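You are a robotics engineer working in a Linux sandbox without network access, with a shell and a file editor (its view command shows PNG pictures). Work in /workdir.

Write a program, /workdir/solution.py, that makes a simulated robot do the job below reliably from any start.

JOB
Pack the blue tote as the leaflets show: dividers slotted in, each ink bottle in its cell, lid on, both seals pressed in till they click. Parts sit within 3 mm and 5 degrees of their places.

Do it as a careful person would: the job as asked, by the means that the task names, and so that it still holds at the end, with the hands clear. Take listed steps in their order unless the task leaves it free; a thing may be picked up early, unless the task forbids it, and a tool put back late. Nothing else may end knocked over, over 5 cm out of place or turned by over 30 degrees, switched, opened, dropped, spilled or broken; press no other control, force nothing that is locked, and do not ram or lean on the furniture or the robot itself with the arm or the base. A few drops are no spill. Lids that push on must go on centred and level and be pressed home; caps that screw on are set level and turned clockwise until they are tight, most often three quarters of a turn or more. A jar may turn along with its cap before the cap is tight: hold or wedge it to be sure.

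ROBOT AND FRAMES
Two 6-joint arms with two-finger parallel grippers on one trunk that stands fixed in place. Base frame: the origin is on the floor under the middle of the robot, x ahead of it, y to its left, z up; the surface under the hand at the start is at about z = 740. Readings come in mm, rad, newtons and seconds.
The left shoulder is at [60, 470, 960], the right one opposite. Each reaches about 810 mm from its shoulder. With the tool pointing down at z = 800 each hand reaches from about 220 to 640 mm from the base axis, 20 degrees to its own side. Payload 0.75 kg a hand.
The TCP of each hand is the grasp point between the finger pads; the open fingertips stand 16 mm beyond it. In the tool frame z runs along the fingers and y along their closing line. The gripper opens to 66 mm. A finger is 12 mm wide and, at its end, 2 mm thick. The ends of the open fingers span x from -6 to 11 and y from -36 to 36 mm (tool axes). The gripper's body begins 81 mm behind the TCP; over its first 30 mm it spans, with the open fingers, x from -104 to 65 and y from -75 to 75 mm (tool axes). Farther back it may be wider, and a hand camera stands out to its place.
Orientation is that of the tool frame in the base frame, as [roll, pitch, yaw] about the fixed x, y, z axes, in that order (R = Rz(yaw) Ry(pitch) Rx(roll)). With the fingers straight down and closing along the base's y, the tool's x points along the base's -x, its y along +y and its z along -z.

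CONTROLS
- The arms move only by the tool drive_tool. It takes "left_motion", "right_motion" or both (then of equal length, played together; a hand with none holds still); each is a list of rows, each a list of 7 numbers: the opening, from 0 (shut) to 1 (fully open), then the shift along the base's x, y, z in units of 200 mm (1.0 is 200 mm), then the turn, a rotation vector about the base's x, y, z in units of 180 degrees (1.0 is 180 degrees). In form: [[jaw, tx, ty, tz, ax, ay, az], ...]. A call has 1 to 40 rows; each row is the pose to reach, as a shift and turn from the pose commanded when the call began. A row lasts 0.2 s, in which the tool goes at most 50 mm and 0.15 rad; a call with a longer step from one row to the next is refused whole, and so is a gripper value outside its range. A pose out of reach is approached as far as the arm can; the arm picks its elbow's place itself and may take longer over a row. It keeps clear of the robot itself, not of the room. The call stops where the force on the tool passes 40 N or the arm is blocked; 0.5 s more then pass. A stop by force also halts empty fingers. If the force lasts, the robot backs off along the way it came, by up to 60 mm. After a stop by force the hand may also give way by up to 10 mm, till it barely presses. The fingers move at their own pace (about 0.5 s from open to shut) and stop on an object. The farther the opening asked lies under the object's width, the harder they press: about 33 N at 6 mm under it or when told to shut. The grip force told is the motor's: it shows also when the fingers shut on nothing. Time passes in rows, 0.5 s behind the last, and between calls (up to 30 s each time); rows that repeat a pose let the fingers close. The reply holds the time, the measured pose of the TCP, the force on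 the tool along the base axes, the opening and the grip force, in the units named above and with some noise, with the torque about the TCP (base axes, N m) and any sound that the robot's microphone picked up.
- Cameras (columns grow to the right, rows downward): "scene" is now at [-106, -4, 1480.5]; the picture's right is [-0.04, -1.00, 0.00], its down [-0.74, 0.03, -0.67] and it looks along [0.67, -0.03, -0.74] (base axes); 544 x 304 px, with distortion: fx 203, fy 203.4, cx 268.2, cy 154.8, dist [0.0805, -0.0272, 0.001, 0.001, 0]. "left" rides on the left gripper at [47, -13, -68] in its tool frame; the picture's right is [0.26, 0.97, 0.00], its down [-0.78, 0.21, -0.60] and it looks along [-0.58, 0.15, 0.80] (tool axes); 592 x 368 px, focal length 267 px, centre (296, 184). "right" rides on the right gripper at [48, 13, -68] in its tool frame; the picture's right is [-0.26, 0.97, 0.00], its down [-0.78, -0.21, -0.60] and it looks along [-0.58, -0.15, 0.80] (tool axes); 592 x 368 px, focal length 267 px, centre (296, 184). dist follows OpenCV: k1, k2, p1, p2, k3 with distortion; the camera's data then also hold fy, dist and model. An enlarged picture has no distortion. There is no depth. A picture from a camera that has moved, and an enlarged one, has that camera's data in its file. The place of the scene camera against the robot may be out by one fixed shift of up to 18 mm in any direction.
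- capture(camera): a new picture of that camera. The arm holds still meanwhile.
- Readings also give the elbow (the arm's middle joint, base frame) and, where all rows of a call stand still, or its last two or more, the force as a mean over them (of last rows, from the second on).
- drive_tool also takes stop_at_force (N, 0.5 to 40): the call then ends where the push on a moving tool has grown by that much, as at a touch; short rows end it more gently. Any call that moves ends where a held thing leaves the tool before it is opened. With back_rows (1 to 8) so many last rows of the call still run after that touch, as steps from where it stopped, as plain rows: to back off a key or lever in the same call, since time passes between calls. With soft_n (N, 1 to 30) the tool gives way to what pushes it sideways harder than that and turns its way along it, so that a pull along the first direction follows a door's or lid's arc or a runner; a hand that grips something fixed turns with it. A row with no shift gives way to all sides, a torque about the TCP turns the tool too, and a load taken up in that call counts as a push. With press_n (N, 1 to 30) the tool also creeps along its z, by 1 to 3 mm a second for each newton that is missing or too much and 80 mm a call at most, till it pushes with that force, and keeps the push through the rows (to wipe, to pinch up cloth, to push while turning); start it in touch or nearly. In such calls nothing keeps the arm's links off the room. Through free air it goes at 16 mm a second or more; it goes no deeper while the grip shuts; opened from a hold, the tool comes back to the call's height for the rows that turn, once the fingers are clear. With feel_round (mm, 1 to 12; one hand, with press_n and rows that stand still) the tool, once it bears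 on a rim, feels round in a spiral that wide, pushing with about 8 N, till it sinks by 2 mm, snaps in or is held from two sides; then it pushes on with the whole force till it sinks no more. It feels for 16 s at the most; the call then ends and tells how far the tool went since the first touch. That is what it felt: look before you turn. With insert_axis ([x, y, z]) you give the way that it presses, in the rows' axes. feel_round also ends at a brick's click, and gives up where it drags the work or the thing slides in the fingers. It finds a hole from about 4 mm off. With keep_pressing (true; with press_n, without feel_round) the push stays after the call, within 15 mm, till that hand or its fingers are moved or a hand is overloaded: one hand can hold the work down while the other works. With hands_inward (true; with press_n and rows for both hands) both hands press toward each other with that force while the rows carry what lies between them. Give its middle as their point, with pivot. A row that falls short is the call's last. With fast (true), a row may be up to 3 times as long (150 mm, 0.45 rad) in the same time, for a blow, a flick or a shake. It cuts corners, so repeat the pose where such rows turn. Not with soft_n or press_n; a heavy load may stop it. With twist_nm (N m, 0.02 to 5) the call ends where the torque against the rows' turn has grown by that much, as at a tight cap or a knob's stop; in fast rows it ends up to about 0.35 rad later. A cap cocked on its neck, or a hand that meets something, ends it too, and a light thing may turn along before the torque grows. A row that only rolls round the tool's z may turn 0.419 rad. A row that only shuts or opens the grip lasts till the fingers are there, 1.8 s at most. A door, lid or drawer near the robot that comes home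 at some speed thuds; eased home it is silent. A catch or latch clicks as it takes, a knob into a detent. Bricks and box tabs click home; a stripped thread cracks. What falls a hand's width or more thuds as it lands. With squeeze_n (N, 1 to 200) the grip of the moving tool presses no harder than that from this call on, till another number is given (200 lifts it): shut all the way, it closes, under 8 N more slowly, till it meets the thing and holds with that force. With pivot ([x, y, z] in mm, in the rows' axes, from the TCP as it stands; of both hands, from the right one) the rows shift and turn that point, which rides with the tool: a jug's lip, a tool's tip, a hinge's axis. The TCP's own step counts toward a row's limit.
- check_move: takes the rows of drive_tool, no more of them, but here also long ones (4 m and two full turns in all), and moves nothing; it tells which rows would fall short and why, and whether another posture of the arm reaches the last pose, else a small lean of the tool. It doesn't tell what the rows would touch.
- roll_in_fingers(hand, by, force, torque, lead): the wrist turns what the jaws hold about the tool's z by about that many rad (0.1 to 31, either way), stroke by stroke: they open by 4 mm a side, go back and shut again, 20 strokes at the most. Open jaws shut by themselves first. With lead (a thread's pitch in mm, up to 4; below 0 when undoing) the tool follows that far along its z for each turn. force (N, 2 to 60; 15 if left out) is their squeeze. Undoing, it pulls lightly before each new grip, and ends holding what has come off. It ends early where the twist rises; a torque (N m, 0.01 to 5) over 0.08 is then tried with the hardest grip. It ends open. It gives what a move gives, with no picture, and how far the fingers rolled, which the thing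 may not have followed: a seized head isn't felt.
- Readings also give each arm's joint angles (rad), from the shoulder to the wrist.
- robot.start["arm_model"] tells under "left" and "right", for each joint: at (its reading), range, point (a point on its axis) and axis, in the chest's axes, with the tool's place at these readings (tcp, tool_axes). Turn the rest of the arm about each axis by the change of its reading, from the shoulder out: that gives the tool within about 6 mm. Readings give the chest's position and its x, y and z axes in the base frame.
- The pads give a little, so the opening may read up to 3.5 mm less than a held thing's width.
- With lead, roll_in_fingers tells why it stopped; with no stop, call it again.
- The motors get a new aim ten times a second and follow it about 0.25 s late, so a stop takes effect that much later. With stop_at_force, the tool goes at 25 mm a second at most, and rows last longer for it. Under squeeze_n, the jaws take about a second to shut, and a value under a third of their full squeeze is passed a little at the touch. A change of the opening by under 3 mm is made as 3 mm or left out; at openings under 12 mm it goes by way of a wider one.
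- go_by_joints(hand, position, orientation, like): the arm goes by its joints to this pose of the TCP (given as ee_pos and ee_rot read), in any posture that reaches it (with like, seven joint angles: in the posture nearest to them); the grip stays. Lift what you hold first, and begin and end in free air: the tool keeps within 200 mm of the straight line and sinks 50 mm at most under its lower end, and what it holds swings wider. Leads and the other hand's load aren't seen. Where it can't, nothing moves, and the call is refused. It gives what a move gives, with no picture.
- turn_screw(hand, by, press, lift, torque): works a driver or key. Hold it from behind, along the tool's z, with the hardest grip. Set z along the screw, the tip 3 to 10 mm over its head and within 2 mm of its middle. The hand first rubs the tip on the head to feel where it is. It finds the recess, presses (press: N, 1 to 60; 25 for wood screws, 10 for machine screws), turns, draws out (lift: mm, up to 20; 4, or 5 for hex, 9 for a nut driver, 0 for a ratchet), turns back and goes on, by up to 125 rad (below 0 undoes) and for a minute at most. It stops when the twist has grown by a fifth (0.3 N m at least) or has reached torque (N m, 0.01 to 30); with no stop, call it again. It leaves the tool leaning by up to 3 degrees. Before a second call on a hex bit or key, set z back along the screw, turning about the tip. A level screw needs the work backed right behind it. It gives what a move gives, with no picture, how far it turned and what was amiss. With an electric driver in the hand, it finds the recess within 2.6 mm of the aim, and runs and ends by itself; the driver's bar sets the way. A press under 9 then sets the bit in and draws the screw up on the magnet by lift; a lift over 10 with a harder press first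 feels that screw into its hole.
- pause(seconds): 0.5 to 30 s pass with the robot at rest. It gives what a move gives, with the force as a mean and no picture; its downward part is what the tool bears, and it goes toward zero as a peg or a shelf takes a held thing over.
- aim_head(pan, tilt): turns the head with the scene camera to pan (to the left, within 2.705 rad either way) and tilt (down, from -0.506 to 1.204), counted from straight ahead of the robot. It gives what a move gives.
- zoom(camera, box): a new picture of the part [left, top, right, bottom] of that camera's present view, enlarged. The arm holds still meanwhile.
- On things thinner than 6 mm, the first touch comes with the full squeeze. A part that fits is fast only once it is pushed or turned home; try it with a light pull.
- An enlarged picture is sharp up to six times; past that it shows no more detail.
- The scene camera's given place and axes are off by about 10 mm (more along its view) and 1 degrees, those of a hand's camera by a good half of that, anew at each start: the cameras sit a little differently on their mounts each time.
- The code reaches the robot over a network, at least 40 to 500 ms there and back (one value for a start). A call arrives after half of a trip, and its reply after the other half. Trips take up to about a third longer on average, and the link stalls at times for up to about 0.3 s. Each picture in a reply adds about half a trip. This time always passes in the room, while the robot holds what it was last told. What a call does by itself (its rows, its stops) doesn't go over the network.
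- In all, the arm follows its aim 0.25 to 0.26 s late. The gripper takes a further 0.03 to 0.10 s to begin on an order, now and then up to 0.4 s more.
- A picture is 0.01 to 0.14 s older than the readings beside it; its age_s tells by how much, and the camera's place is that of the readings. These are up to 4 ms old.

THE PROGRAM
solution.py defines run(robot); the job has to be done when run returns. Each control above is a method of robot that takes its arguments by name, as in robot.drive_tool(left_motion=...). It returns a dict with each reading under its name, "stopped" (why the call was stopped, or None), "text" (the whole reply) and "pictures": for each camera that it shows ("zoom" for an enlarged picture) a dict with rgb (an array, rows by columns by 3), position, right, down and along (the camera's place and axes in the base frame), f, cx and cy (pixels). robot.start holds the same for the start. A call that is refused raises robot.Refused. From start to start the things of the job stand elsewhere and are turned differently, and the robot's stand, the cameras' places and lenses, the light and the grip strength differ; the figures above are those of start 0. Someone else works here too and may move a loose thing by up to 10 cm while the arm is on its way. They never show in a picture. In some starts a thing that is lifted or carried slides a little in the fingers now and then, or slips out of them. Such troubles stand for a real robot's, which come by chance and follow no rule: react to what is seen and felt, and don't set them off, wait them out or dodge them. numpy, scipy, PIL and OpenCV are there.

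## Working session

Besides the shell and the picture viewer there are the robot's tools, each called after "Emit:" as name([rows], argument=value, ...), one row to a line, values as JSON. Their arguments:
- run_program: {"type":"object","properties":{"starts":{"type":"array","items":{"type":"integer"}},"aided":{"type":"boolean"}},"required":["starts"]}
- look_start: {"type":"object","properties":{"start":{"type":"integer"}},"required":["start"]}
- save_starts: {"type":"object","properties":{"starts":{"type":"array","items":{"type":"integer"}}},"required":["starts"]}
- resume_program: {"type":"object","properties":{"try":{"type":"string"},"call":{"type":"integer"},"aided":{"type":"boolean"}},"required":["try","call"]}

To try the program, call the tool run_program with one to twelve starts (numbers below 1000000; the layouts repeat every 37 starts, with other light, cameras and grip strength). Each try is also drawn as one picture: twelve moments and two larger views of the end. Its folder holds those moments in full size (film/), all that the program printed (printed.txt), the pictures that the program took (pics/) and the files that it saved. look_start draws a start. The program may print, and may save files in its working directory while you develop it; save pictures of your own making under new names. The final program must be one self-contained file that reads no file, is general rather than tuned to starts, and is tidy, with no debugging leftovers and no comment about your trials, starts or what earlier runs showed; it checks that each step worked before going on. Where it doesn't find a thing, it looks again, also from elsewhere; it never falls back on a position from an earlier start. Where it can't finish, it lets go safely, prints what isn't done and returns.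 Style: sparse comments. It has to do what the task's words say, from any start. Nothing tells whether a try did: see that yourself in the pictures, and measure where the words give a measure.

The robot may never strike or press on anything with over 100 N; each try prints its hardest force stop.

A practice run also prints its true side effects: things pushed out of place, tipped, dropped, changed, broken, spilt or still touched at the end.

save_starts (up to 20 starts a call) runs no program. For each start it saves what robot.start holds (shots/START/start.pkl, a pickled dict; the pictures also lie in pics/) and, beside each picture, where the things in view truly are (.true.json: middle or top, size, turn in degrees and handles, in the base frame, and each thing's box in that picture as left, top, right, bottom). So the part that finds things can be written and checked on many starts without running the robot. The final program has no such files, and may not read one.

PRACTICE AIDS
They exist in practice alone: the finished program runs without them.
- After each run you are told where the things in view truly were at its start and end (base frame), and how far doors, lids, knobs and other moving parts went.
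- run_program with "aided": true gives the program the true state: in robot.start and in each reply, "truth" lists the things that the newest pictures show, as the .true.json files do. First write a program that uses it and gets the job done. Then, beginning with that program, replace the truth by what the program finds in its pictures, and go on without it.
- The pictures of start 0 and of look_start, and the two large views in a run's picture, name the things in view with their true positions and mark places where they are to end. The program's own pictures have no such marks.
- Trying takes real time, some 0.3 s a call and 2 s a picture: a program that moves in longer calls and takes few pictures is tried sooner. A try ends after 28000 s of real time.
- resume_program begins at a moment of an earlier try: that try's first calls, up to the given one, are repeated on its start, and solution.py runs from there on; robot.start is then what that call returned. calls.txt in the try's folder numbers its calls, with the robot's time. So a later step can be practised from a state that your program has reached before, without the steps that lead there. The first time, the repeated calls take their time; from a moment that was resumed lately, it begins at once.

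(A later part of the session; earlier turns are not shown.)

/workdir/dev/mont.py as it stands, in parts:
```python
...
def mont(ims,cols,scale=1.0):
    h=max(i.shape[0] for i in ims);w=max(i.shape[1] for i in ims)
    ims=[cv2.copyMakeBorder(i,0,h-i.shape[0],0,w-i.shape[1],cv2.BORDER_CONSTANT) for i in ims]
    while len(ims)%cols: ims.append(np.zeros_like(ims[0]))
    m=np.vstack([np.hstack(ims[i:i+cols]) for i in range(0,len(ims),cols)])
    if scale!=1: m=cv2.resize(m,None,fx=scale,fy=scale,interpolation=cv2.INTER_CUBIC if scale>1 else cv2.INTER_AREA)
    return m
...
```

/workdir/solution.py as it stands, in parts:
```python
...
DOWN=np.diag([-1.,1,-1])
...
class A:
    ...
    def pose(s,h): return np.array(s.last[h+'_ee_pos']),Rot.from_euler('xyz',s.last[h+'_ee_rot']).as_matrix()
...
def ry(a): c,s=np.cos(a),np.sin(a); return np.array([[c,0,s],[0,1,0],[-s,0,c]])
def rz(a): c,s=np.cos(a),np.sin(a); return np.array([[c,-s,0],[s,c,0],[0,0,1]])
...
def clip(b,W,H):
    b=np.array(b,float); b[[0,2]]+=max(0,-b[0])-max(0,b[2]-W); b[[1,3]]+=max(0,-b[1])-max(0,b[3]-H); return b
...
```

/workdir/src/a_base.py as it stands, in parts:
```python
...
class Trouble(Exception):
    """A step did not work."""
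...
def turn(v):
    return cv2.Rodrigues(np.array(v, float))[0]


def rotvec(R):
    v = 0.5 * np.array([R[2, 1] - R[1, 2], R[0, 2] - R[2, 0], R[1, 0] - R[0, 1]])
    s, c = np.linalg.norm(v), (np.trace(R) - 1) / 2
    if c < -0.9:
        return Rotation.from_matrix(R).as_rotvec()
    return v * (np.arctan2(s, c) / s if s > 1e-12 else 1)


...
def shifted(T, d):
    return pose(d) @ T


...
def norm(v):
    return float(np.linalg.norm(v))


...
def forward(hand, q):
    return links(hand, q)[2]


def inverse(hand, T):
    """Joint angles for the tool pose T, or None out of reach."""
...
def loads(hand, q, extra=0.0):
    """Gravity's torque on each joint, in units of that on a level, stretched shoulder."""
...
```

```bash
cd /workdir; cat dev/edge0.py; cat dev/showlog.py dev/mont.py dev/layouts.py; cat dev/j0.py
```

```text
import sys,pickle; sys.path.insert(0,'/workdir/src')
from a_base import *
np.set_printoptions(precision=2,suppress=True,linewidth=170)
def campose(p):
    R=np.c_[p['right'],p['down'],p['along']]; u,_,v=np.linalg.svd(R); return pose(p['position'],u@v)
def prj(p,Pc): return np.c_[p['cx']+p['f']*Pc[:,0]/Pc[:,2],p['cy']+p['f']*Pc[:,1]/Pc[:,2]]
def toolpose(p,h): r=p['read']; return pose(r[h+'_ee_pos'],Rotation.from_euler('xyz',r[h+'_ee_rot']).as_matrix())
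def qof(p,h): return np.delete(np.array(p['read'][h+'_joint angles']),2)
def cands(F,uv,n,L,K=4,signed=True):
    s=np.arange(-L-1,L+1.01,0.5); t=np.c_[-n[:,1],n[:,0]]; prof=0
    for o in(-1.5,0,1.5):
        G=(uv[:,None]+s[None,:,None]*n[:,None]+o*t[:,None]-0.5).astype(np.float32)
        prof=prof+cv2.remap(F,G[...,0],G[...,1],cv2.INTER_LINEAR,borderMode=cv2.BORDER_REPLICATE)/3
    g=prof[:,2:]-prof[:,:-2]
    if g.ndim==3: g=np.linalg.norm(g,axis=2)
    s=s[1:-1]; a,b,c=g[:,:-2],g[:,1:-1],g[:,2:]
    pk=np.where((b>=a)&(b>c)&(b>0),b,0); off=np.clip(0.25*(a-c)/np.minimum(a-2*b+c,-1e-9),-.25,.25)
    i=np.argsort(-pk,1)[:,:K]; r=np.arange(len(uv))[:,None]
    return (s[1:-1][None]+off)[r,i],pk[r,i]
def sample(segs,ns):
    P=[];T=[];N=[];I=[]
    for k,((a,b,n),m) in enumerate(zip(segs,ns)):
        a=np.array(a,float);b=np.array(b,float);t=(np.arange(m)+.5)/m
        P.append(a+t[:,None]*(b-a));T+=[unit(b-a)]*m;N+=[n]*m;I+=[k]*m
    return np.vstack(P),np.array(T),np.array(N,float),np.array(I)
def meas(p,F,Tco,P,T,N,L,mask=None):
    Pc=apply(Tco,P); ok=Pc[:,2]>20; Pc[~ok,2]=20; uv=prj(p,Pc); t=unit(prj(p,apply(Tco,P+.1*T))-uv); n=np.c_[-t[:,1],t[:,0]]
    n*=np.sign(((prj(p,apply(Tco,P+.1*N))-uv)*n).sum(1)+1e-9)[:,None]
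    h,w=F.shape[:2]; ok&=(uv[:,0]>2)&(uv[:,0]<w-2)&(uv[:,1]>2)&(uv[:,1]<h-2)
    if mask is not None: ok&=mask[np.clip(uv[:,1].astype(int),0,h-1),np.clip(uv[:,0].astype(int),0,w-1)]==0
    J=np.array([((prj(p,apply(Tco@nudge(np.eye(6)[k]*1e-4),P))-uv)*n).sum(1)/1e-4 for k in range(6)]).T
    s,g=cands(F,uv,n,L); return uv,n,J,s,g,ok
def fit(p,F,Tco,P,T,N,C0,mask=None,g0=6):
    rng=np.random.default_rng(0); T0=Tco; C=C0
    for L,sig,ns in((45,5,4000),(25,3,3000),(10,1.5,0),(5,.8,0),(3,.5,0)):
        uv,n,J,s,g,ok=meas(p,F,Tco,P,T,N,L,mask); a=g*g/(g*g+g0*g0)*ok[:,None]
        d0=gap(Tco,T0); D=[np.zeros(6)]
        if ns:
            S=rng.multivariate_normal(np.zeros(6),C*(1 if L>40 else .3),ns); sub=np.flatnonzero(ok)[::3]
            e=(S@J[sub].T).astype(np.float32); sc=(a[sub].astype(np.float32)*np.exp(-(s[sub].astype(np.float32)-e[...,None])**2/(2*sig*sig))).max(2).sum(1); D+=list(S[np.argsort(-sc)[:12]])
        best=None
        for d in D:
            for it in range(10):
                sg=sig*max(.45,.85**it) if ns else sig
                r=s-(J@d)[:,None]; w=a*np.exp(-r*r/(2*sg*sg)); sc=w.max(1).sum(); w=w/(w.sum(1,keepdims=True)+.15)
                H=(J.T*w.sum(1))@J/sg**2*.3+np.linalg.inv(C0); d=np.linalg.solve(H,J.T@(w*s).sum(1)/sg**2*.3+np.linalg.solve(C0,d0))
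            if best is None or sc>best[0]: best=(sc,d,w)
        Tco=Tco@nudge(best[1])
    w=best[2]; k=w.argmax(1); good=w.max(1)>.4
    return Tco,uv+n*s[np.arange(len(s)),k][:,None],n,good,ok
def camcov(Tco,st,sr):
    J=np.array([gap(Tco,nudge(np.eye(6)[k]*1e-4)@Tco)/1e-4 for k in range(6)]).T
    return J@np.diag([st**2]*3+[sr**2]*3)@J.T
FM=np.zeros((368,592),np.uint8); cv2.fillPoly(FM,[np.array([(0,240),(205,135),(228,165),(190,368),(0,368)]),np.array([(592,90),(395,85),(395,125),(560,368),(592,368)])],1)
import sys,pickle,cv2,numpy as np
sys.path.insert(0,'dev')
from mont import mont
L=pickle.load(open(sys.argv[1],'rb')); cols=int(sys.argv[2]); sc=float(sys.argv[3])
if len(sys.argv)==4: print([(i,p['tag'][:6],p['cam'][0]) for i,p in enumerate(L)]); sys.exit()
ims=[]
for i in map(int,sys.argv[4:]):
    im=L[i]['rgb'][:,:,::-1].copy(); cv2.putText(im,str(i),(3,12),0,.45,(0,255,255),1); ims.append(im)
cv2.imwrite('dev/m.png',mont(ims,cols,sc))
import sys,cv2,numpy as np
def mont(ims,cols,scale=1.0):
    h=max(i.shape[0] for i in ims);w=max(i.shape[1] for i in ims)
    ims=[cv2.copyMakeBorder(i,0,h-i.shape[0],0,w-i.shape[1],cv2.BORDER_CONSTANT) for i in ims]
    while len(ims)%cols: ims.append(np.zeros_like(ims[0]))
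    m=np.vstack([np.hstack(ims[i:i+cols]) for i in range(0,len(ims),cols)])
    if scale!=1: m=cv2.resize(m,None,fx=scale,fy=scale,interpolation=cv2.INTER_CUBIC if scale>1 else cv2.INTER_AREA)
    return m
if __name__=='__main__':
    out,cols,scale=sys.argv[1],int(sys.argv[2]),float(sys.argv[3])
    ims=[]
    for f in sys.argv[4:]:
        i=cv2.imread(f); cv2.putText(i,f.split('/')[-1][:-4],(3,12),0,.45,(0,255,255),1); ims.append(i)
    cv2.imwrite(out,mont(ims,cols,scale))
import json,glob,numpy as np,cv2
def things(s):
    out=[]
    for c in ['scene','left','right']:
        for t in json.load(open(f'shots/{s}/pics/000_{c}.true.json'))['things']:
            if not any(o['name']==t['name'] and np.linalg.norm(np.array(o['centre'])-t['centre'])<3 for o in out): out.append(t)
    return out
if __name__=='__main__':
    tiles=[]
    for s in range(37):
        T=things(s)
        im=np.full((240,400,3),255,np.uint8)
        P=lambda x,y:(int(200-y*0.27),int(240-(x-100)*0.3))
        for t in T:
            c=t['centre'];a=np.radians(t['yaw']);sx,sy,_=t['size']
            col={'red':(0,0,255),'bla':(0,0,0),'yel':(0,200,200),'gre':(0,160,0),'blu':(255,0,0),'ora':(0,128,255)}.get(t['name'][:3],(100,100,100))
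            if 'grey' in t['name']: col=(130,130,130)
            if 'bottle' in t['name']: cv2.circle(im,P(*c[:2]),7,col,-1)
            else:
                pts=[P(c[0]+u*sx/2*np.cos(a)-v*sy/2*np.sin(a),c[1]+u*sx/2*np.sin(a)+v*sy/2*np.cos(a)) for u,v in[(1,1),(1,-1),(-1,-1),(-1,1)]]
                cv2.polylines(im,[np.array(pts)],True,col,2 if 'seal' in t['name'] else 1)
        cv2.putText(im,str(s),(5,20),0,.7,(0,0,0),2); cv2.rectangle(im,(0,0),(399,239),(0,0,0))
        tiles.append(im)
        print(s,len(T),[(t['name'][:9],t['centre'],t['yaw'],t['size'],t['tilt']) for t in T if t['name'] in('blue tote','grey tote lid','orange seal','long divider')], set(t['name'] for t in T)-{'blue tote','grey tote lid','orange seal','long divider','short divider','red ink bottle','black ink bottle','green ink bottle','yellow ink bottle'})
    tiles+= [np.full_like(tiles[0],255)]*3
    cv2.imwrite('dev/layouts.png',np.vstack([np.hstack(tiles[i*5:i*5+5]) for i in range(8)]))
class J(A):
    def __init__(s,robot):
        super().__init__(robot); s.q={}; s.jl=[]
    def sync(s,h,q):
        p,R=fk(h,q); s.last=s.r.go_by_joints(hand=h,position=list(p),orientation=list(Rot.from_matrix(R).as_euler('xyz')),like=list(np.insert(q,2,0))); s.q[h]=np.array(q)
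    def jmove(s,h,q,hold=0):
        q0=s.q[h]; p0,R0=fk(h,q0); n=1
        while True:
            P=[fk(h,q0+(q-q0)*i/n) for i in range(n+1)]
            if all(np.linalg.norm(a[0]-b[0])<45 and Rot.from_matrix(a[1].T@b[1]).magnitude()<.14 for a,b in zip(P,P[1:])): break
            n+=1
        rows=[[s.jaw[h]]+list((p-p0)/200)+list(Rot.from_matrix(R@R0.T).as_rotvec()/np.pi) for p,R in P[1:]]
        rows+=[rows[-1]]*hold
        s.last=s.r.drive_tool(**{h+'_motion':rows})
        if s.last['stopped']: print('STOP',s.last['stopped'])
        s.q[h]=np.array(q); s.jl.append((h,q0,np.array(q),joints(s.last,h),s.last[h+'_ft_force'],s.last[h+'_wrist_torque'],s.last[h+'_ee_pos'],s.last[h+'_ee_rot']))
    def save(s): super().save(); pickle.dump(s.jl,open('jl.pkl','wb'))
def view(h,X,dist,tilt,roll,daz=0,ang=18):
    R=lean(h,X,tilt,roll,daz); cam=np.array([48,13*SG[h],-68.])
    d=np.array([-np.sin(np.radians(ang)),-0.08*SG[h],np.cos(np.radians(ang))]); d/=np.linalg.norm(d)
    p=np.array(X)-R@(cam+dist*d); return ik(h,p,R),p
def box(p,X,r):
    u,v=proj(p,X); return [u-r*1.6,v-r,u+r*1.6,v+r]
def clip(b,W,H):
    b=np.array(b,float); b[[0,2]]+=max(0,-b[0])-max(0,b[2]-W); b[[1,3]]+=max(0,-b[1])-max(0,b[3]-H); return b
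```

```bash
cd /workdir; cat > dev/t.py <<'E'
import pickle,glob,cv2,sys
sys.path.insert(0,'dev'); from mont import mont
ims=[]
for f in sorted(glob.glob('runs/009*/log.pkl')):
    L=pickle.load(open(f,'rb')); im=L[3]['rgb'][:,:,::-1].copy(); cv2.putText(im,f[9:17],(3,12),0,.45,(0,255,255),1); ims.append(im)
cv2.imwrite('dev/m.png',mont(ims,3,1))
E
python dev/t.py
```

```text
(no output)
```

View /workdir/dev/m.png

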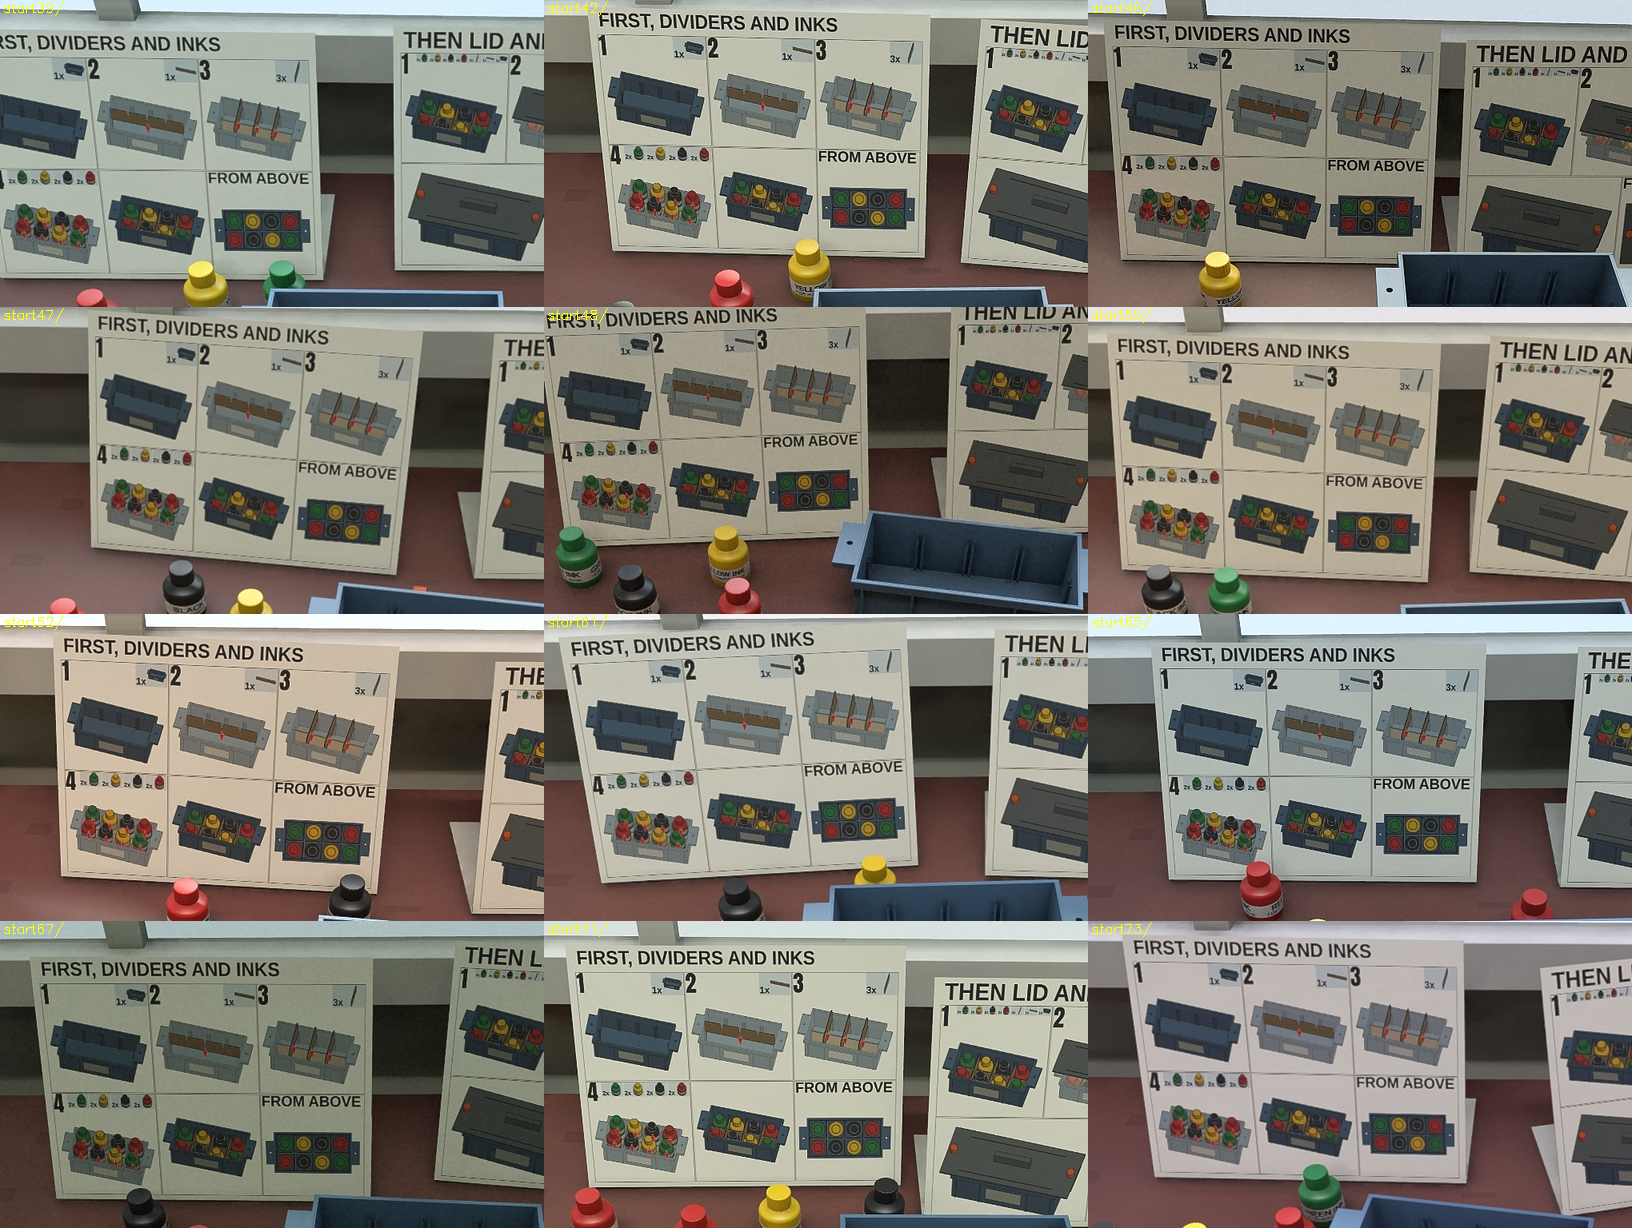

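```bash
cd /workdir; cat > dev/t.py <<'E'
import pickle,glob,cv2,sys
sys.path.insert(0,'dev'); from mont import mont
ims=[]
for f in sorted(glob.glob('runs/009*/log.pkl'))[:4]:
    L=pickle.load(open(f,'rb'))
    for k in (0,1,2):
        im=L[k]['rgb'][:,:,::-1].copy(); cv2.putText(im,f[9:17],(3,12),0,.45,(0,255,255),1); ims.append(im)
cv2.imwrite('dev/m.png',mont(ims,3,1))
print({k:v for k,v in L[1].items() if k not in('rgb','read','truth')})
print({k:v for k,v in L[0].items() if k not in('rgb','read','truth')})
print(L[1]['truth'][:3])
E
python dev/t.py; cat solution.py | tail -30
```

```text
{'position': array([-1.0690e+02,  1.0000e-01,  1.4792e+03]), 'right': array([ 8.e-04, -1.e+00,  0.e+00]), 'down': array([-7.504e-01, -6.000e-04, -6.609e-01]), 'along': array([ 6.609e-01,  5.000e-04, -7.504e-01]), 'f': 422.9, 'cx': 412.9, 'cy': 150.8, 'age_s': 0.044, 'tag': 'half', 'cam': 'scene', 'box': array([ 65.66833421,  82.07069801, 328.15225421, 230.36669801])}
{'position': array([-1.0690e+02,  1.0000e-01,  1.4792e+03]), 'right': array([ 8.e-04, -1.e+00,  0.e+00]), 'down': array([-7.504e-01, -6.000e-04, -6.610e-01]), 'along': array([ 6.610e-01,  5.000e-04, -7.504e-01]), 'f': 200.4, 'cx': 268.2, 'cy': 154.8, 'fy': 200.7, 'dist': array([ 0.0805, -0.0272,  0.001 ,  0.001 ,  0.    ]), 'model': 'radial', 'age_s': 0.031, 'tag': 'scene', 'cam': 'scene', 'box': None}
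[{'name': 'blue tote', 'centre': [522.0, -148.0, 783.0], 'size': [324.0, 140.0, 86.0], 'yaw': -98.0, 'tilt': 0, 'foot_top_z': [740.0, 826.0]}, {'name': 'long divider', 'centre': [382.0, -140.0, 774.0], 'size': [250.0, 4.0, 52.0], 'yaw': -92.0, 'tilt': 0, 'foot_top_z': [748.0, 800.0]}, {'name': 'short divider', 'centre': [349.0, -61.0, 774.0], 'size': [122.0, 4.0, 52.0], 'yaw': -92.0, 'tilt': 0, 'foot_top_z': [748.0, 800.0]}]
            P=[fk(h,q0+(q-q0)*i/n) for i in range(n+1)]
            if all(np.linalg.norm(a[0]-b[0])<45 and Rot.from_matrix(a[1].T@b[1]).magnitude()<.14 for a,b in zip(P,P[1:])): break
            n+=1
        rows=[[s.jaw[h]]+list((p-p0)/200)+list(Rot.from_matrix(R@R0.T).as_rotvec()/np.pi) for p,R in P[1:]]
        rows+=[rows[-1]]*hold
        s.last=s.r.drive_tool(**{h+'_motion':rows})
        if s.last['stopped']: print('STOP',s.last['stopped'])
        s.q[h]=np.array(q); s.jl.append((h,q0,np.array(q),joints(s.last,h),s.last[h+'_ft_force'],s.last[h+'_wrist_torque'],s.last[h+'_ee_pos'],s.last[h+'_ee_rot']))
    def save(s): super().save(); pickle.dump(s.jl,open('jl.pkl','wb'))
def view(h,X,dist,tilt,roll,daz=0,ang=18):
    R=lean(h,X,tilt,roll,daz); cam=np.array([48,13*SG[h],-68.])
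    d=np.array([-np.sin(np.radians(ang)),-0.08*SG[h],np.cos(np.radians(ang))]); d/=np.linalg.norm(d)
    p=np.array(X)-R@(cam+dist*d); return ik(h,p,R),p
def box(p,X,r):
    u,v=proj(p,X); return [u-r*1.6,v-r,u+r*1.6,v+r]
def clip(b,W,H):
    b=np.array(b,float); b[[0,2]]+=max(0,-b[0])-max(0,b[2]-W); b[[1,3]]+=max(0,-b[1])-max(0,b[3]-H); return b
def run(robot):
    a=J(robot)
    s=robot.start
    def rows(h):
        d=np.array([300,-480*SG[h],1050])-s[h+'_ee_pos']; return [[1]+list(d*(i+1)/12/200)+[0,0,0] for i in range(12)]
    a.last=robot.drive_tool(left_motion=rows('left'),right_motion=rows('right'))
    a.last=robot.aim_head(pan=0,tilt=0.85)
    sc=a.snap('scene',None,'scene')
    for X in ([500,330,780],[500,-380,780]):
        u,v=proj(sc,X); r=sc['f']*.37; a.snap('scene',clip([u-r*1.77,v-r,u+r*1.77,v+r],544,304),'half')
    t=[t for t in s['truth'] if t['name']=='blue tote'][0]['centre']
    u,v=proj(sc,[850,t[1]+180,850]); r=sc['f']*.19; a.snap('scene',clip([u-r*1.77,v-r,u+r*1.77,v+r],544,304),'leaf')
    a.save()
```

View /workdir/dev/m.png

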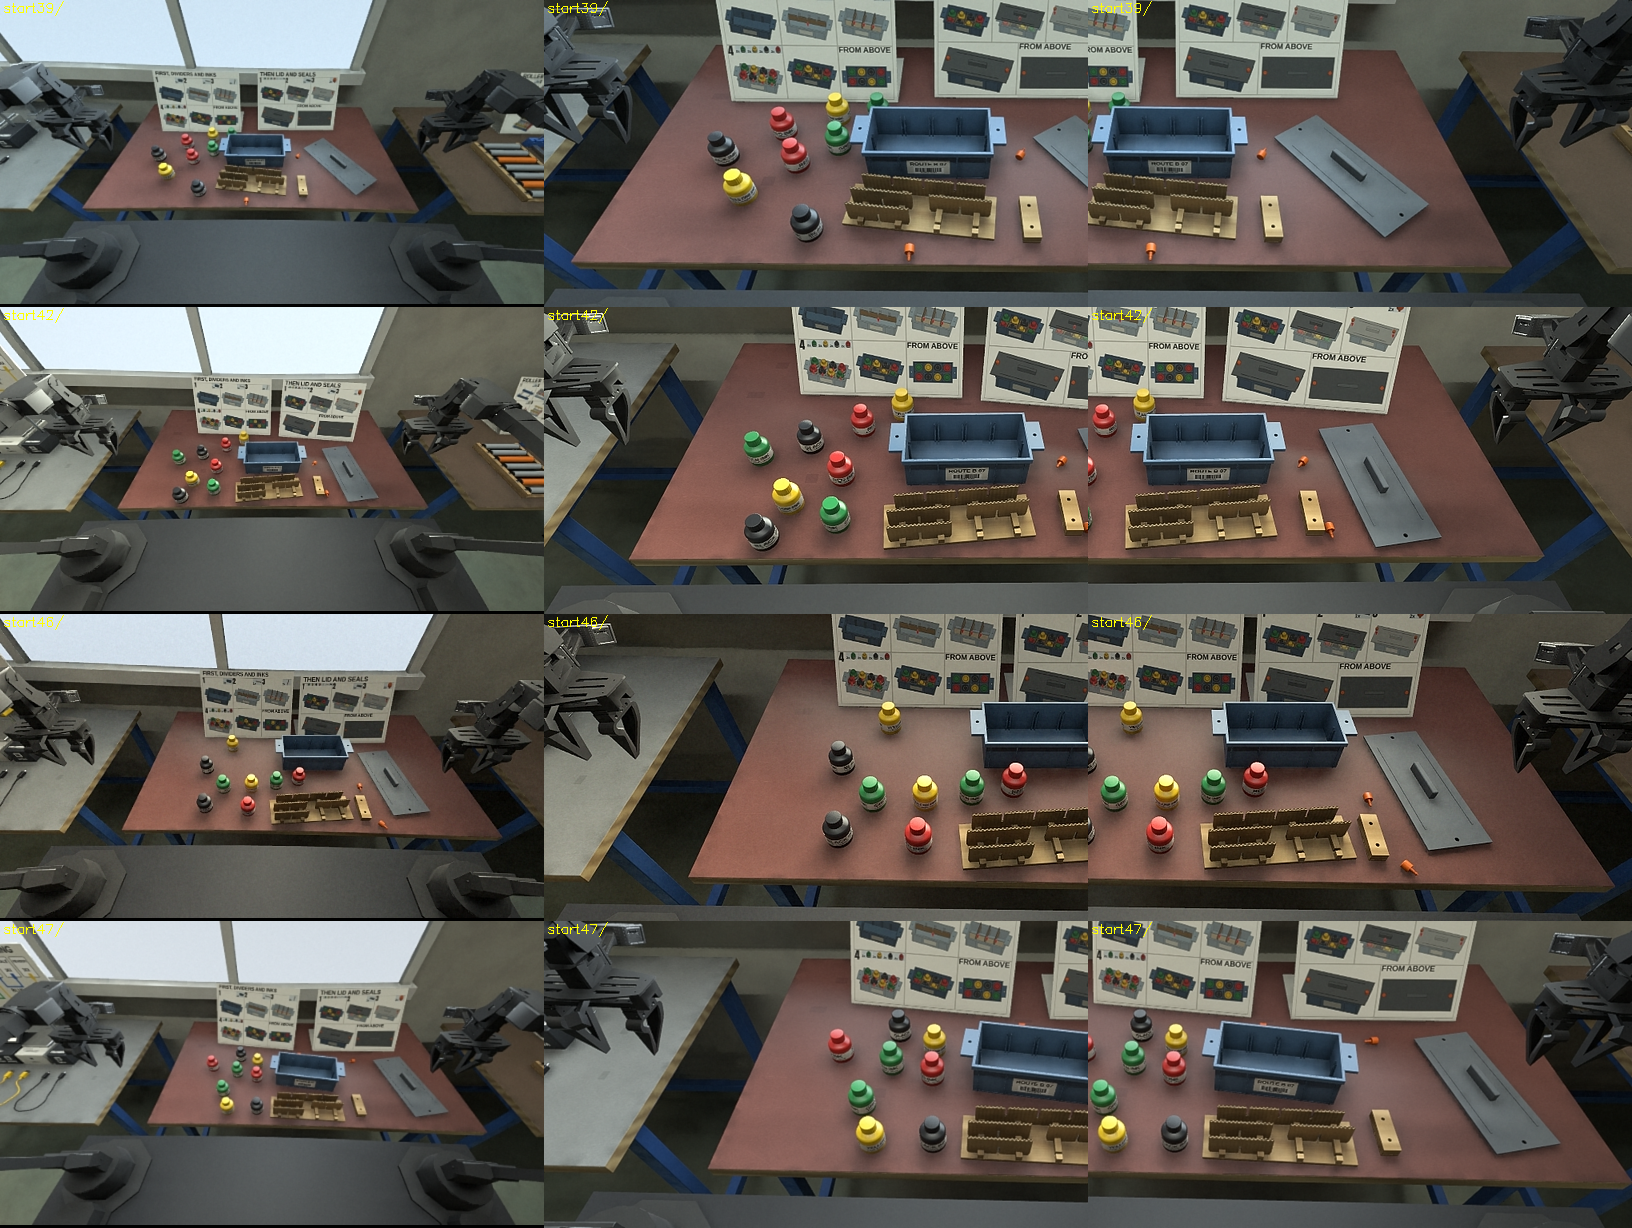

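```bash
cd /workdir
cat > dev/t.py <<'E'
import pickle,sys,numpy as np
sys.path.insert(0,'src'); from a_base import *
np.set_printoptions(precision=1,suppress=True,linewidth=170)
for s in (1,3,6):
  J=pickle.load(open(f'runs/008_start{s}/jl.pkl','rb'))
  for h in HANDS:
    R=[j for j in J if j[0]==h]; out=[]
    for k in range(6):
        A=[];b=[]
        for _,q0,q1,qr,*_ in R:
            if abs(q1[k]-q0[k])>.04: A.append([loads(h,qr)[k],-np.sign(q1[k]-q0[k]),1]); b.append((qr[k]-q1[k])*1e3)
        A=np.array(A);b=np.array(b); x=np.linalg.solve(A.T@A+np.diag([1e-5,1e-5,1]),A.T@b); out.append(np.r_[x,(A@x-b).std()])
    print(s,h,len(R),' '.join(str(o) for o in out))
d=pickle.load(open('shots/0/start.pkl','rb'))
for h in HANDS: print([j['range'] for j in d['arm_model'][h]['joints']] if 'joints' in d['arm_model'][h] else d['arm_model'][h])
E
python dev/t.py
```

```text
1 left 21 [0.  4.3 1.5 2.9] [26.7 14.7 -0.8  3.7] [28.7 10.  -0.6  7.3] [155.6   6.   -1.7   6. ] [111.6   3.6  -2.    4.5] [501.8   9.1   1.3   4.5]
1 right 38 [ 0.   3.6 -1.6  5.1] [34.6 12.9 -3.7  5.8] [9.6 8.9 1.5 8.8] [143.    5.3  -0.3   6.2] [174.8   3.7   1.1   5.6] [717.2   8.7  -4.    9. ]
3 left 21 [0.  3.3 1.1 2.5] [28.9 15.3 -0.4  4.4] [21.8 11.7 -0.8  8.1] [241.    4.8   0.9   2.9] [98.3  4.8  1.9  6.2] [309.    8.6  -0.5   3.3]
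3 right 38 [ 0.   3.4 -0.9  3.7] [27.5 12.8  1.4  3.8] [17.7 12.8  0.1  6.2] [204.7   5.    1.1   4.9] [89.7  5.1  1.9  5.9] [397.8   6.8  -2.3   5.3]
6 left 21 [0.  2.3 0.4 3.1] [28.8 14.2  0.3  3.5] [18.6 10.8  0.1  5.7] [186.1   6.7   0.3   3.7] [120.    4.5   0.5   4. ] [235.4   7.4  -2.3   4.8]
6 right 39 [ 0.   3.1 -0.5  2.6] [29.6 14.4 -1.2  3.7] [32.8 12.  -2.1  6. ] [194.7   3.   -0.8   4.2] [161.7   4.7  -1.9   4.4] [-404.     5.5   -1.5    5.9]
{'at': [0.76812, 0.36792, 0.0, 1.33396, -0.00035, 1.46171, 0.76568], 'range': [[-3.05433, 3.05433], [-1.81514, 1.22173], [0.0, 0.0], [0.03491, 3.10669], [-3.05433, 3.05433], [-1.8326, 2.19911], [-3.05433, 3.05433]], 'point': [[60.0, 470.0, -48.0], [60.0, 470.0, 0.0], [60.0, 470.0, 0.0], [177.6, 356.4, 258.5], [320.2, 218.7, 232.4], [391.5, 149.8, 219.3], [389.9, 151.4, 114.6]], 'axis': [[0.0, 0.0, -1.0], [0.6948, 0.7192, 0.0], [0.0, 0.0, 0.0], [0.6948, 0.7192, 0.0], [-0.713, 0.6888, 0.1306], [0.6948, 0.7192, 0.0004], [0.0154, -0.0155, 0.9998]], 'slides': [False, False, False, False, False, False, False], 'tcp': [388.5, 152.9, 19.6], 'tool_axes': [[-0.9999, 0.0016, 0.0146], [0.0019, 0.9999, 0.0155], [-0.0146, 0.0155, -0.9998]]}
{'at': [0.87371, 0.10891, 0.0, 1.36939, -0.00052, 1.68424, 0.86848], 'range': [[-3.05433, 3.05433], [-1.81514, 1.22173], [0.0, 0.0], [0.03491, 3.10669], [-3.05433, 3.05433], [-1.8326, 2.19911], [-3.05433, 3.05433]], 'point': [[60.0, -470.0, -48.1], [60.0, -470.0, 0.0], [60.0, -470.0, 0.0], [118.9, -399.6, 291.8], [246.8, -246.9, 310.2], [310.7, -170.6, 319.5], [309.4, -172.3, 214.8]], 'axis': [[0.0, 0.0, 1.0], [-0.7667, 0.642, 0.0], [0.0, 0.0, 0.0], [-0.7667, 0.642, 0.0], [0.6393, 0.7634, 0.0924], [-0.7667, 0.642, -0.0005], [-0.013, -0.0163, -0.9998]], 'slides': [False, False, False, False, False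, False, False], 'tcp': [308.2, -173.9, 119.8], 'tool_axes': [[-0.9999, -0.0043, 0.0123], [-0.0045, 0.9999, -0.0163], [-0.0122, -0.0163, -0.9998]]}
```

```bash
cd /workdir; cat > dev/t.py <<'E'
import pickle,sys,numpy as np
sys.path.insert(0,'src'); from a_base import *
np.set_printoptions(precision=2,suppress=True,linewidth=170)
def jac(h,q):
    T=forward(h,q); return np.array([np.r_[(forward(h,q+1e-5*e)[:3,3]-T[:3,3])/1e3,rotvec(forward(h,q+1e-5*e)[:3,:3]@T[:3,:3].T)]/1e-5 for e in np.eye(6)]).T
for s in (1,3,6):
  J=pickle.load(open(f'runs/008_start{s}/jl.pkl','rb'))
  for h in HANDS:
    R=[j for j in J if j[0]==h]; out=[]
    tau=np.array([jac(h,qr).T@np.r_[F,M] for _,q0,q1,qr,F,M,*_ in R]); e=np.array([j[3]-j[2] for j in R]); L=np.array([loads(h,j[3]) for j in R])
    for k in range(6):
        A=np.c_[e[:,k],L[:,k],np.ones(len(e))]; x=np.linalg.lstsq(A,tau[:,k],rcond=None)[0]; out.append(np.r_[x[:2],(A@x-tau[:,k]).std(),tau[:,k].std()])
    print(s,h,' '.join(str(o) for o in out))
E
python dev/t.py
```

```text
1 left [11.12  0.    0.88  0.89] [-9.13  1.28  0.6   0.69] [205.8  -38.37   1.54   2.79] [-11.45   9.13   0.25   0.3 ] [-101.63   19.45    2.03    2.1 ] [ 6.98 -8.73  0.06  0.09]
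1 right [35.57  0.    0.44  0.5 ] [2.33 1.31 0.68 0.75] [133.28   4.26   1.94   2.51] [-14.56   1.09   0.16   0.19] [-90.64  -2.19   1.7    1.83] [  4.52 -13.93   0.07   0.09]
3 left [38.94 -0.    0.56  0.6 ] [-2.3   2.47  0.94  1.08] [197.54 -39.4    1.42   2.92] [-12.43   3.91   0.24   0.24] [-189.55   38.43    1.68    2.1 ] [  9.6  -14.03   0.05   0.1 ]
3 right [22.62  0.    0.68  0.69] [-34.87   1.58   0.9    1.06] [205.87   6.5    1.81   3.22] [-10.13   3.71   0.21   0.22] [-67.47  -1.32   2.16   2.22] [ 5.96 -5.27  0.06  0.08]
6 left [17.95  0.    0.78  0.79] [-8.19  1.89  0.89  1.  ] [196.14  40.51   1.2    2.85] [-8.24  2.81  0.26  0.27] [-235.45   77.44    1.64    2.12] [  2.86 -16.33   0.06   0.08]
6 right [20.94  0.    0.58  0.58] [-10.7    0.93   0.86   0.89] [166.73 -13.4    1.63   2.66] [-6.07 -1.5   0.17  0.18] [-61.46 -10.94   2.07   2.14] [  7.8  -12.62   0.06   0.09]
```

```bash
cd /workdir; cat > src/b_arm.py <<'E'


# ---------------------------------------------------------------- one arm

SAG = np.array([0, 29, 22, 185, 125, 300]) * 1e-3
PLAY = np.array([4.5, 14, 12.5, 5, 4.5, 7.5]) * 1e-3
CLOSE = np.array([1.0, 1.1, 1.5, 3, 2.5, 5]) * 1e-3
OPEN = 66.0


def euler(T):
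    return [float(a) for a in Rotation.from_matrix(T[:3, :3]).as_euler("xyz")]


def line(A, B, step=6.0):
    d, w = B[:3, 3] - A[:3, 3], rotvec(B[:3, :3] @ A[:3, :3].T)
    n = int(max(norm(d) / step, norm(w) * 400 / step)) + 1
    return [pose(A[:3, 3] + d * t, turn(w * t) @ A[:3, :3]) for t in np.arange(1, n + 1) / n]


class Arm:
    """Each joint sags under its load and lags by its play; both are learnt and commanded ahead."""

    def __init__(self, robot, hand):
        self.robot, self.hand = robot, hand
        self.offset = np.zeros(6)
        self.jaw = OPEN
        self.give = np.c_[SAG, PLAY, np.zeros(6)]
        self.doubt = np.array([np.diag([0.2 * s, 0.25 * p, 0.002]) ** 2 for s, p in zip(SAG, PLAY)])
        self.read(robot.start)
        self.aim = self.q - self.sag(self.q)

    def read(self, reply):
        self.q = np.delete(np.array(reply[self.hand + "_joint angles"], float), 2)
        self.width = float(reply[self.hand + "_gripper_width"])
        self.force = np.array(reply[self.hand + "_ft_force"], float)
        self.text = reply["text"]

    def tool(self):
        return forward(self.hand, self.q + self.offset)

    def joints(self, T):
        q = inverse(self.hand, T)
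        if q is None:
            raise Trouble("a pose is out of reach")
        return q - self.offset

    def sag(self, q):
        return self.give[:, 0] * loads(self.hand, q) + self.give[:, 2]

    def home(self, q):
        """Goes to q by the joints, which also makes the commanded pose known again."""
        aim = q - self.sag(q)
        T = forward(self.hand, aim)
        self.read(self.robot.go_by_joints(hand=self.hand, position=[float(v) for v in T[:3, 3]], orientation=euler(T),
                                          like=[float(a) for a in np.insert(aim, 2, 0)]))
        self.aim = aim

    def send(self, aims, **options):
        """Plays joint commands as rows; tells whether they all ran."""
        rows, last, before = [], self.aim, forward(self.hand, self.aim)
        for aim in aims:
            T = forward(self.hand, aim)
            d = gap(before, T)
            n = int(max(norm(d[:3]) / 44, norm(d[3:]) / 0.13)) + 1
            rows += [last + (aim - last) * (i + 1) / n for i in range(n)]
            last, before = aim, T
        for i in range(0, len(rows), 40):
            origin, motion = forward(self.hand, self.aim), []
            for aim in rows[i:i + 40]:
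                T = forward(self.hand, aim)
                step = np.r_[(T[:3, 3] - origin[:3, 3]) / 200, rotvec(T[:3, :3] @ origin[:3, :3].T) / np.pi]
                motion.append([self.jaw / OPEN] + [float(v) for v in step])
            reply = self.robot.drive_tool(**{self.hand + "_motion": motion}, **options)
            self.read(reply)
            if reply["stopped"]:
                self.aim = self.q - self.sag(self.q)
                return False
            self.aim = aim
        return True

    def follow(self, path, learn=True, hold=2):
        """Leads the joints through path, one point a row, and ends with the play relaxed."""
        start, mark, way, aims = self.q, self.q.copy(), np.zeros(6), []
        for i, q in enumerate(path):
            ahead = path[min(i + 1, len(path) - 1)]
            moving = np.abs(ahead - mark) > CLOSE
            way = np.where(moving, np.sign(ahead - mark), way)
            mark = np.where(moving, ahead, mark)
            if i == 0:
                aims.append(start - self.sag(start) + 0.8 * way * self.give[:, 1])
            aims.append(q - self.sag(q) + way * self.give[:, 1])
        end, peak = path[-1], aims[-1]
        if not self.send(aims + [peak] * hold + [end - self.sag(end)]):
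            return False
        if learn:
            far = min(1.0, norm(end - start))
            for j in np.flatnonzero(way):
                row = np.array([loads(self.hand, end)[j], -way[j], 1])
                P = self.doubt[j] + np.diag([0, PLAY[j] ** 2 * (0.002 + 0.02 * far), 4e-6 * (0.02 + far)])
                gain = P @ row / (row @ P @ row + (0.001 + 0.003 * far) ** 2)
                self.give[j] += gain * np.clip(self.q[j] - peak[j] - row @ self.give[j], -0.01, 0.01)
                self.give[j, 1] = np.clip(self.give[j, 1], 0.3 * PLAY[j], 2 * PLAY[j])
                self.doubt[j] = P - np.outer(gain, row @ P)
        return True

    def swing(self, *goals, pace=30.0):
        """Through joint positions, in free air."""
        path, q = [], self.q
        for goal in goals:
            poses = [forward(self.hand, q + (goal - q) * t) for t in np.linspace(0, 1, 5)]
            steps = [gap(a, b) for a, b in zip(poses, poses[1:])]
            n = int(sum(max(norm(d[:3]), 300 * norm(d[3:])) for d in steps) / pace * 1.3) + 2
            t = np.arange(1, n + 1) / n
            path += [q + (goal - q) * s for s in 0.5 * t + 0.25 * (1 - np.cos(np.pi * t))]
            q = goal
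        return self.follow(path)

    def slide(self, T, step=6.0, learn=True):
        """Straight to the tool pose T."""
        return self.follow([self.joints(P) for P in line(self.tool(), T, step)], learn)

    def settle(self, T, tries=3, learn=True):
        goal = self.joints(T)
        for _ in range(tries):
            if np.all(np.abs(goal - self.q) <= CLOSE):
                break
            self.follow([goal], learn)
        return self.tool()[:3, 3] - T[:3, 3]

    def grip(self, opening, rows=4, **options):
        self.jaw = float(np.clip(opening, 0, OPEN))
        self.send([self.aim] * rows, **options)
        return self.width
E
cat > dev/harness.py <<'E'


# ================================================================ dev harness
import pickle, time, traceback, os


class Rec:
    def __init__(s, robot):
        s.__dict__.update(r=robot, log=[], start=robot.start, Refused=robot.Refused, truth=robot.start.get('truth'), t=0)

    def __getattr__(s, name):
        f = getattr(s.r, name)
        def call(**k):
            try:
                r = f(**k)
            except s.r.Refused as e:
                s.log.append((name, k, str(e))); raise
            s.log.append((name, k, r))
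            if r.get('truth'): s.__dict__['truth'] = r['truth']
            if r.get('time_s'): s.__dict__['t'] = r['time_s']
            if r.get('stopped'): print('  STOP', len(s.log), r['stopped'])
            return r
        return call

    def __getstate__(s): return {}

    def save(s):
        pickle.dump((s.start, s.log), open('rec.pkl', 'wb'))


np.set_printoptions(precision=1, suppress=True, linewidth=170)
E
cat > dev/build.py <<'E'
import sys,glob
# usage: build.py [extra files...]  -> solution.py ; with no extras = final program
src=''.join(open(f).read() for f in sorted(glob.glob('/workdir/src/[a-z]_*.py')))
open('/workdir/dev/prog.py','w').write(src)
if len(sys.argv)>1: src+=open('/workdir/dev/harness.py').read()+''.join(open(f).read() for f in sys.argv[1:])
open('/workdir/solution.py','w').write(src)
E
cat > dev/x_move.py <<'E'
def leaning(hand,p,tilt,roll=0,daz=0):
    d=np.array(p)-SHOULDER[hand]; return pose(p,rz(np.arctan2(d[1],d[0])+daz)@ry(-tilt)@DOWN@rz(roll))
def run(robot):
    R=Rec(robot); out=[]
    try:
        A={h:Arm(R,h) for h in HANDS}
        for h in HANDS: A[h].home(inverse(h,leaning(h,(300,-480*SIDE[h],1050),0)))
        rng=np.random.default_rng(1)
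        for k in range(16):
            h=HANDS[k>=8]; a=A[h]; 
            while True:
                tilt=rng.uniform(0,.7); az=rng.uniform(.1,.9)*SIDE[h]; D=rng.choice([rng.uniform(350,560),rng.uniform(570,595)])+200*np.sin(tilt)
                p=SHOULDER[h]+[D*np.cos(az),D*np.sin(az),-30]; T=leaning(h,p,tilt,rng.uniform(-1.5,1.5),rng.uniform(-.5,.5)); U=shifted(T,[0,0,60])
                w=U[:3,3]-200*U[:3,2]-SHOULDER[h]
                if norm(w)<602 and p[0]<640 and all(np.all((inverse(h,x)>LOW)&(inverse(h,x)<HIGH)) for x in(T,U)): break
            def rec(tag,T): out.append((k,tag,a.tool()[:3,3]-T[:3,3],(a.q-a.joints(T))*1e3,norm(w),R.t,a.give.copy()))
            a.swing(a.joints(U)); rec('swing',U)
            a.settle(U,1); rec('s1',U); a.settle(U,1); rec('s2',U); a.settle(U,1); rec('s3',U)
            for z in (20,40,60):
                V=shifted(U,[0,0,-z]); a.slide(V); rec('d%d'%z,V)
            a.settle(T,1); rec('s4',T)
            a.read(R.pause(seconds=6)); rec('pause',T)
            a.slide(U,12); rec('up',U)
            if k==7: a.swing(inverse(h,leaning(h,(300,-480*SIDE[h],1050),0)))
    except Exception: traceback.print_exc()
    pickle.dump(out,open('out.pkl','wb')); R.save()
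E
python dev/build.py dev/x_move.py && python -c "import solution"
```

```text
(no output)
```

Emit:
run_program(starts=[1,3])

```text
start 1: the program ran to its end; ended at 477 s after 162 calls; force stops 0; side effects: none; picture: runs/010_start1/film.png
truly, at the start (base frame, mm): blue tote middle [540.0, -50.0, 783.0], turned -90.0 degrees; long divider middle [420.0, 31.0, 774.0], turned -93.0 degrees; short divider middle [388.0, 111.0, 774.0], turned -93.0 degrees; short divider middle [380.0, -45.0, 774.0], turned -93.0 degrees; short divider middle [352.0, 113.0, 774.0], turned -93.0 degrees; red ink bottle middle [519.0, 309.0, 776.0], turned 166.0 degrees; black ink bottle middle [495.0, 202.0, 776.0], turned -90.0 degrees; yellow ink bottle middle [660.0, 37.0, 776.0], turned 164.0 degrees; green ink bottle middle [426.0, 300.0, 776.0], turned -40.0 degrees; green ink bottle middle [332.0, 411.0, 776.0], turned 168.0 degrees; yellow ink bottle middle [338.0, 240.0, 776.0], turned -126.0 degrees; black ink bottle middle [608.0, 293.0, 776.0], turned 151.0 degrees; red ink bottle middle [570.0, 184.0, 776.0], turned -83.0 degrees; grey tote lid middle [467.0, -401.0, 757.0], turned 3.0 degrees; orange seal middle [347.0, -148.0, 749.0], turned -8.0 degrees; orange seal middle [575.0, -263.0, 749.0], turned 80.0 degrees
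truly, at the end (base frame, mm): blue tote middle [540.0, -50.0, 783.0], turned -90.0 degrees; long divider middle [420.0, 31.0, 774.0], turned -93.0 degrees; short divider middle [388.0, 111.0, 774.0], turned -93.0 degrees; short divider middle [380.0, -45.0, 774.0], turned -93.0 degrees; short divider middle [352.0, 113.0, 774.0], turned -93.0 degrees; red ink bottle middle [519.0, 309.0, 776.0], turned 166.0 degrees; black ink bottle middle [495.0, 202.0, 776.0], turned -90.0 degrees; yellow ink bottle middle [660.0, 37.0, 776.0], turned 164.0 degrees; green ink bottle middle [426.0, 300.0, 776.0], turned -40.0 degrees; green ink bottle middle [332.0, 411.0, 776.0], turned 168.0 degrees; yellow ink bottle middle [338.0, 240.0, 776.0], turned -126.0 degrees; black ink bottle middle [608.0, 293.0, 776.0], turned 151.0 degrees; red ink bottle middle [570.0, 184.0, 776.0], turned -83.0 degrees; grey tote lid middle [467.0, -401.0, 757.0], turned 3.0 degrees; orange seal middle [347.0, -148.0, 749.0], turned -8.0 degrees; orange seal middle [575.0, -263.0, 749.0], turned 80.0 degrees

start 3: the program ran to its end; ended at 441 s after 162 calls; force stops 0; side effects: none; picture: runs/010_start3/film.png
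truly, at the start (base frame, mm): blue tote middle [483.0, 61.0, 783.0], turned -93.0 degrees; long divider middle [354.0, 44.0, 774.0], turned -93.0 degrees; short divider middle [322.0, 124.0, 774.0], turned -93.0 degrees; short divider middle [315.0, -32.0, 774.0], turned -93.0 degrees; short divider middle [286.0, 126.0, 774.0], turned -93.0 degrees; red ink bottle middle [303.0, 257.0, 776.0], turned -96.0 degrees; black ink bottle middle [445.0, 382.0, 776.0], turned -103.0 degrees; yellow ink bottle middle [632.0, 202.0, 776.0], turned 176.0 degrees; green ink bottle middle [318.0, 463.0, 776.0], turned 171.0 degrees; green ink bottle middle [476.0, 493.0, 776.0], turned 122.0 degrees; yellow ink bottle middle [537.0, 272.0, 776.0], turned 96.0 degrees; black ink bottle middle [574.0, 351.0, 776.0], turned -75.0 degrees; red ink bottle middle [565.0, 503.0, 776.0], turned -18.0 degrees; grey tote lid middle [449.0, -331.0, 757.0], turned 2.0 degrees; orange seal middle [513.0, -147.0, 749.0], turned -47.0 degrees; orange seal middle [435.0, -190.0, 749.0], turned 122.0 degrees
truly, at the end (base frame, mm): blue tote middle [483.0, 61.0, 783.0], turned -93.0 degrees; long divider middle [354.0, 44.0, 774.0], turned -93.0 degrees; short divider middle [322.0, 124.0, 774.0], turned -93.0 degrees; short divider middle [315.0, -32.0, 774.0], turned -93.0 degrees; short divider middle [286.0, 126.0, 774.0], turned -93.0 degrees; red ink bottle middle [303.0, 257.0, 776.0], turned -96.0 degrees; black ink bottle middle [445.0, 382.0, 776.0], turned -103.0 degrees; yellow ink bottle middle [632.0, 202.0, 776.0], turned 176.0 degrees; green ink bottle middle [318.0, 463.0, 776.0], turned 171.0 degrees; green ink bottle middle [476.0, 493.0, 776.0], turned 122.0 degrees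; yellow ink bottle middle [537.0, 272.0, 776.0], turned 96.0 degrees; black ink bottle middle [574.0, 351.0, 776.0], turned -75.0 degrees; red ink bottle middle [565.0, 503.0, 776.0], turned -18.0 degrees; grey tote lid middle [449.0, -331.0, 757.0], turned 2.0 degrees; orange seal middle [513.0, -147.0, 749.0], turned -47.0 degrees; orange seal middle [435.0, -190.0, 749.0], turned 122.0 degrees
```

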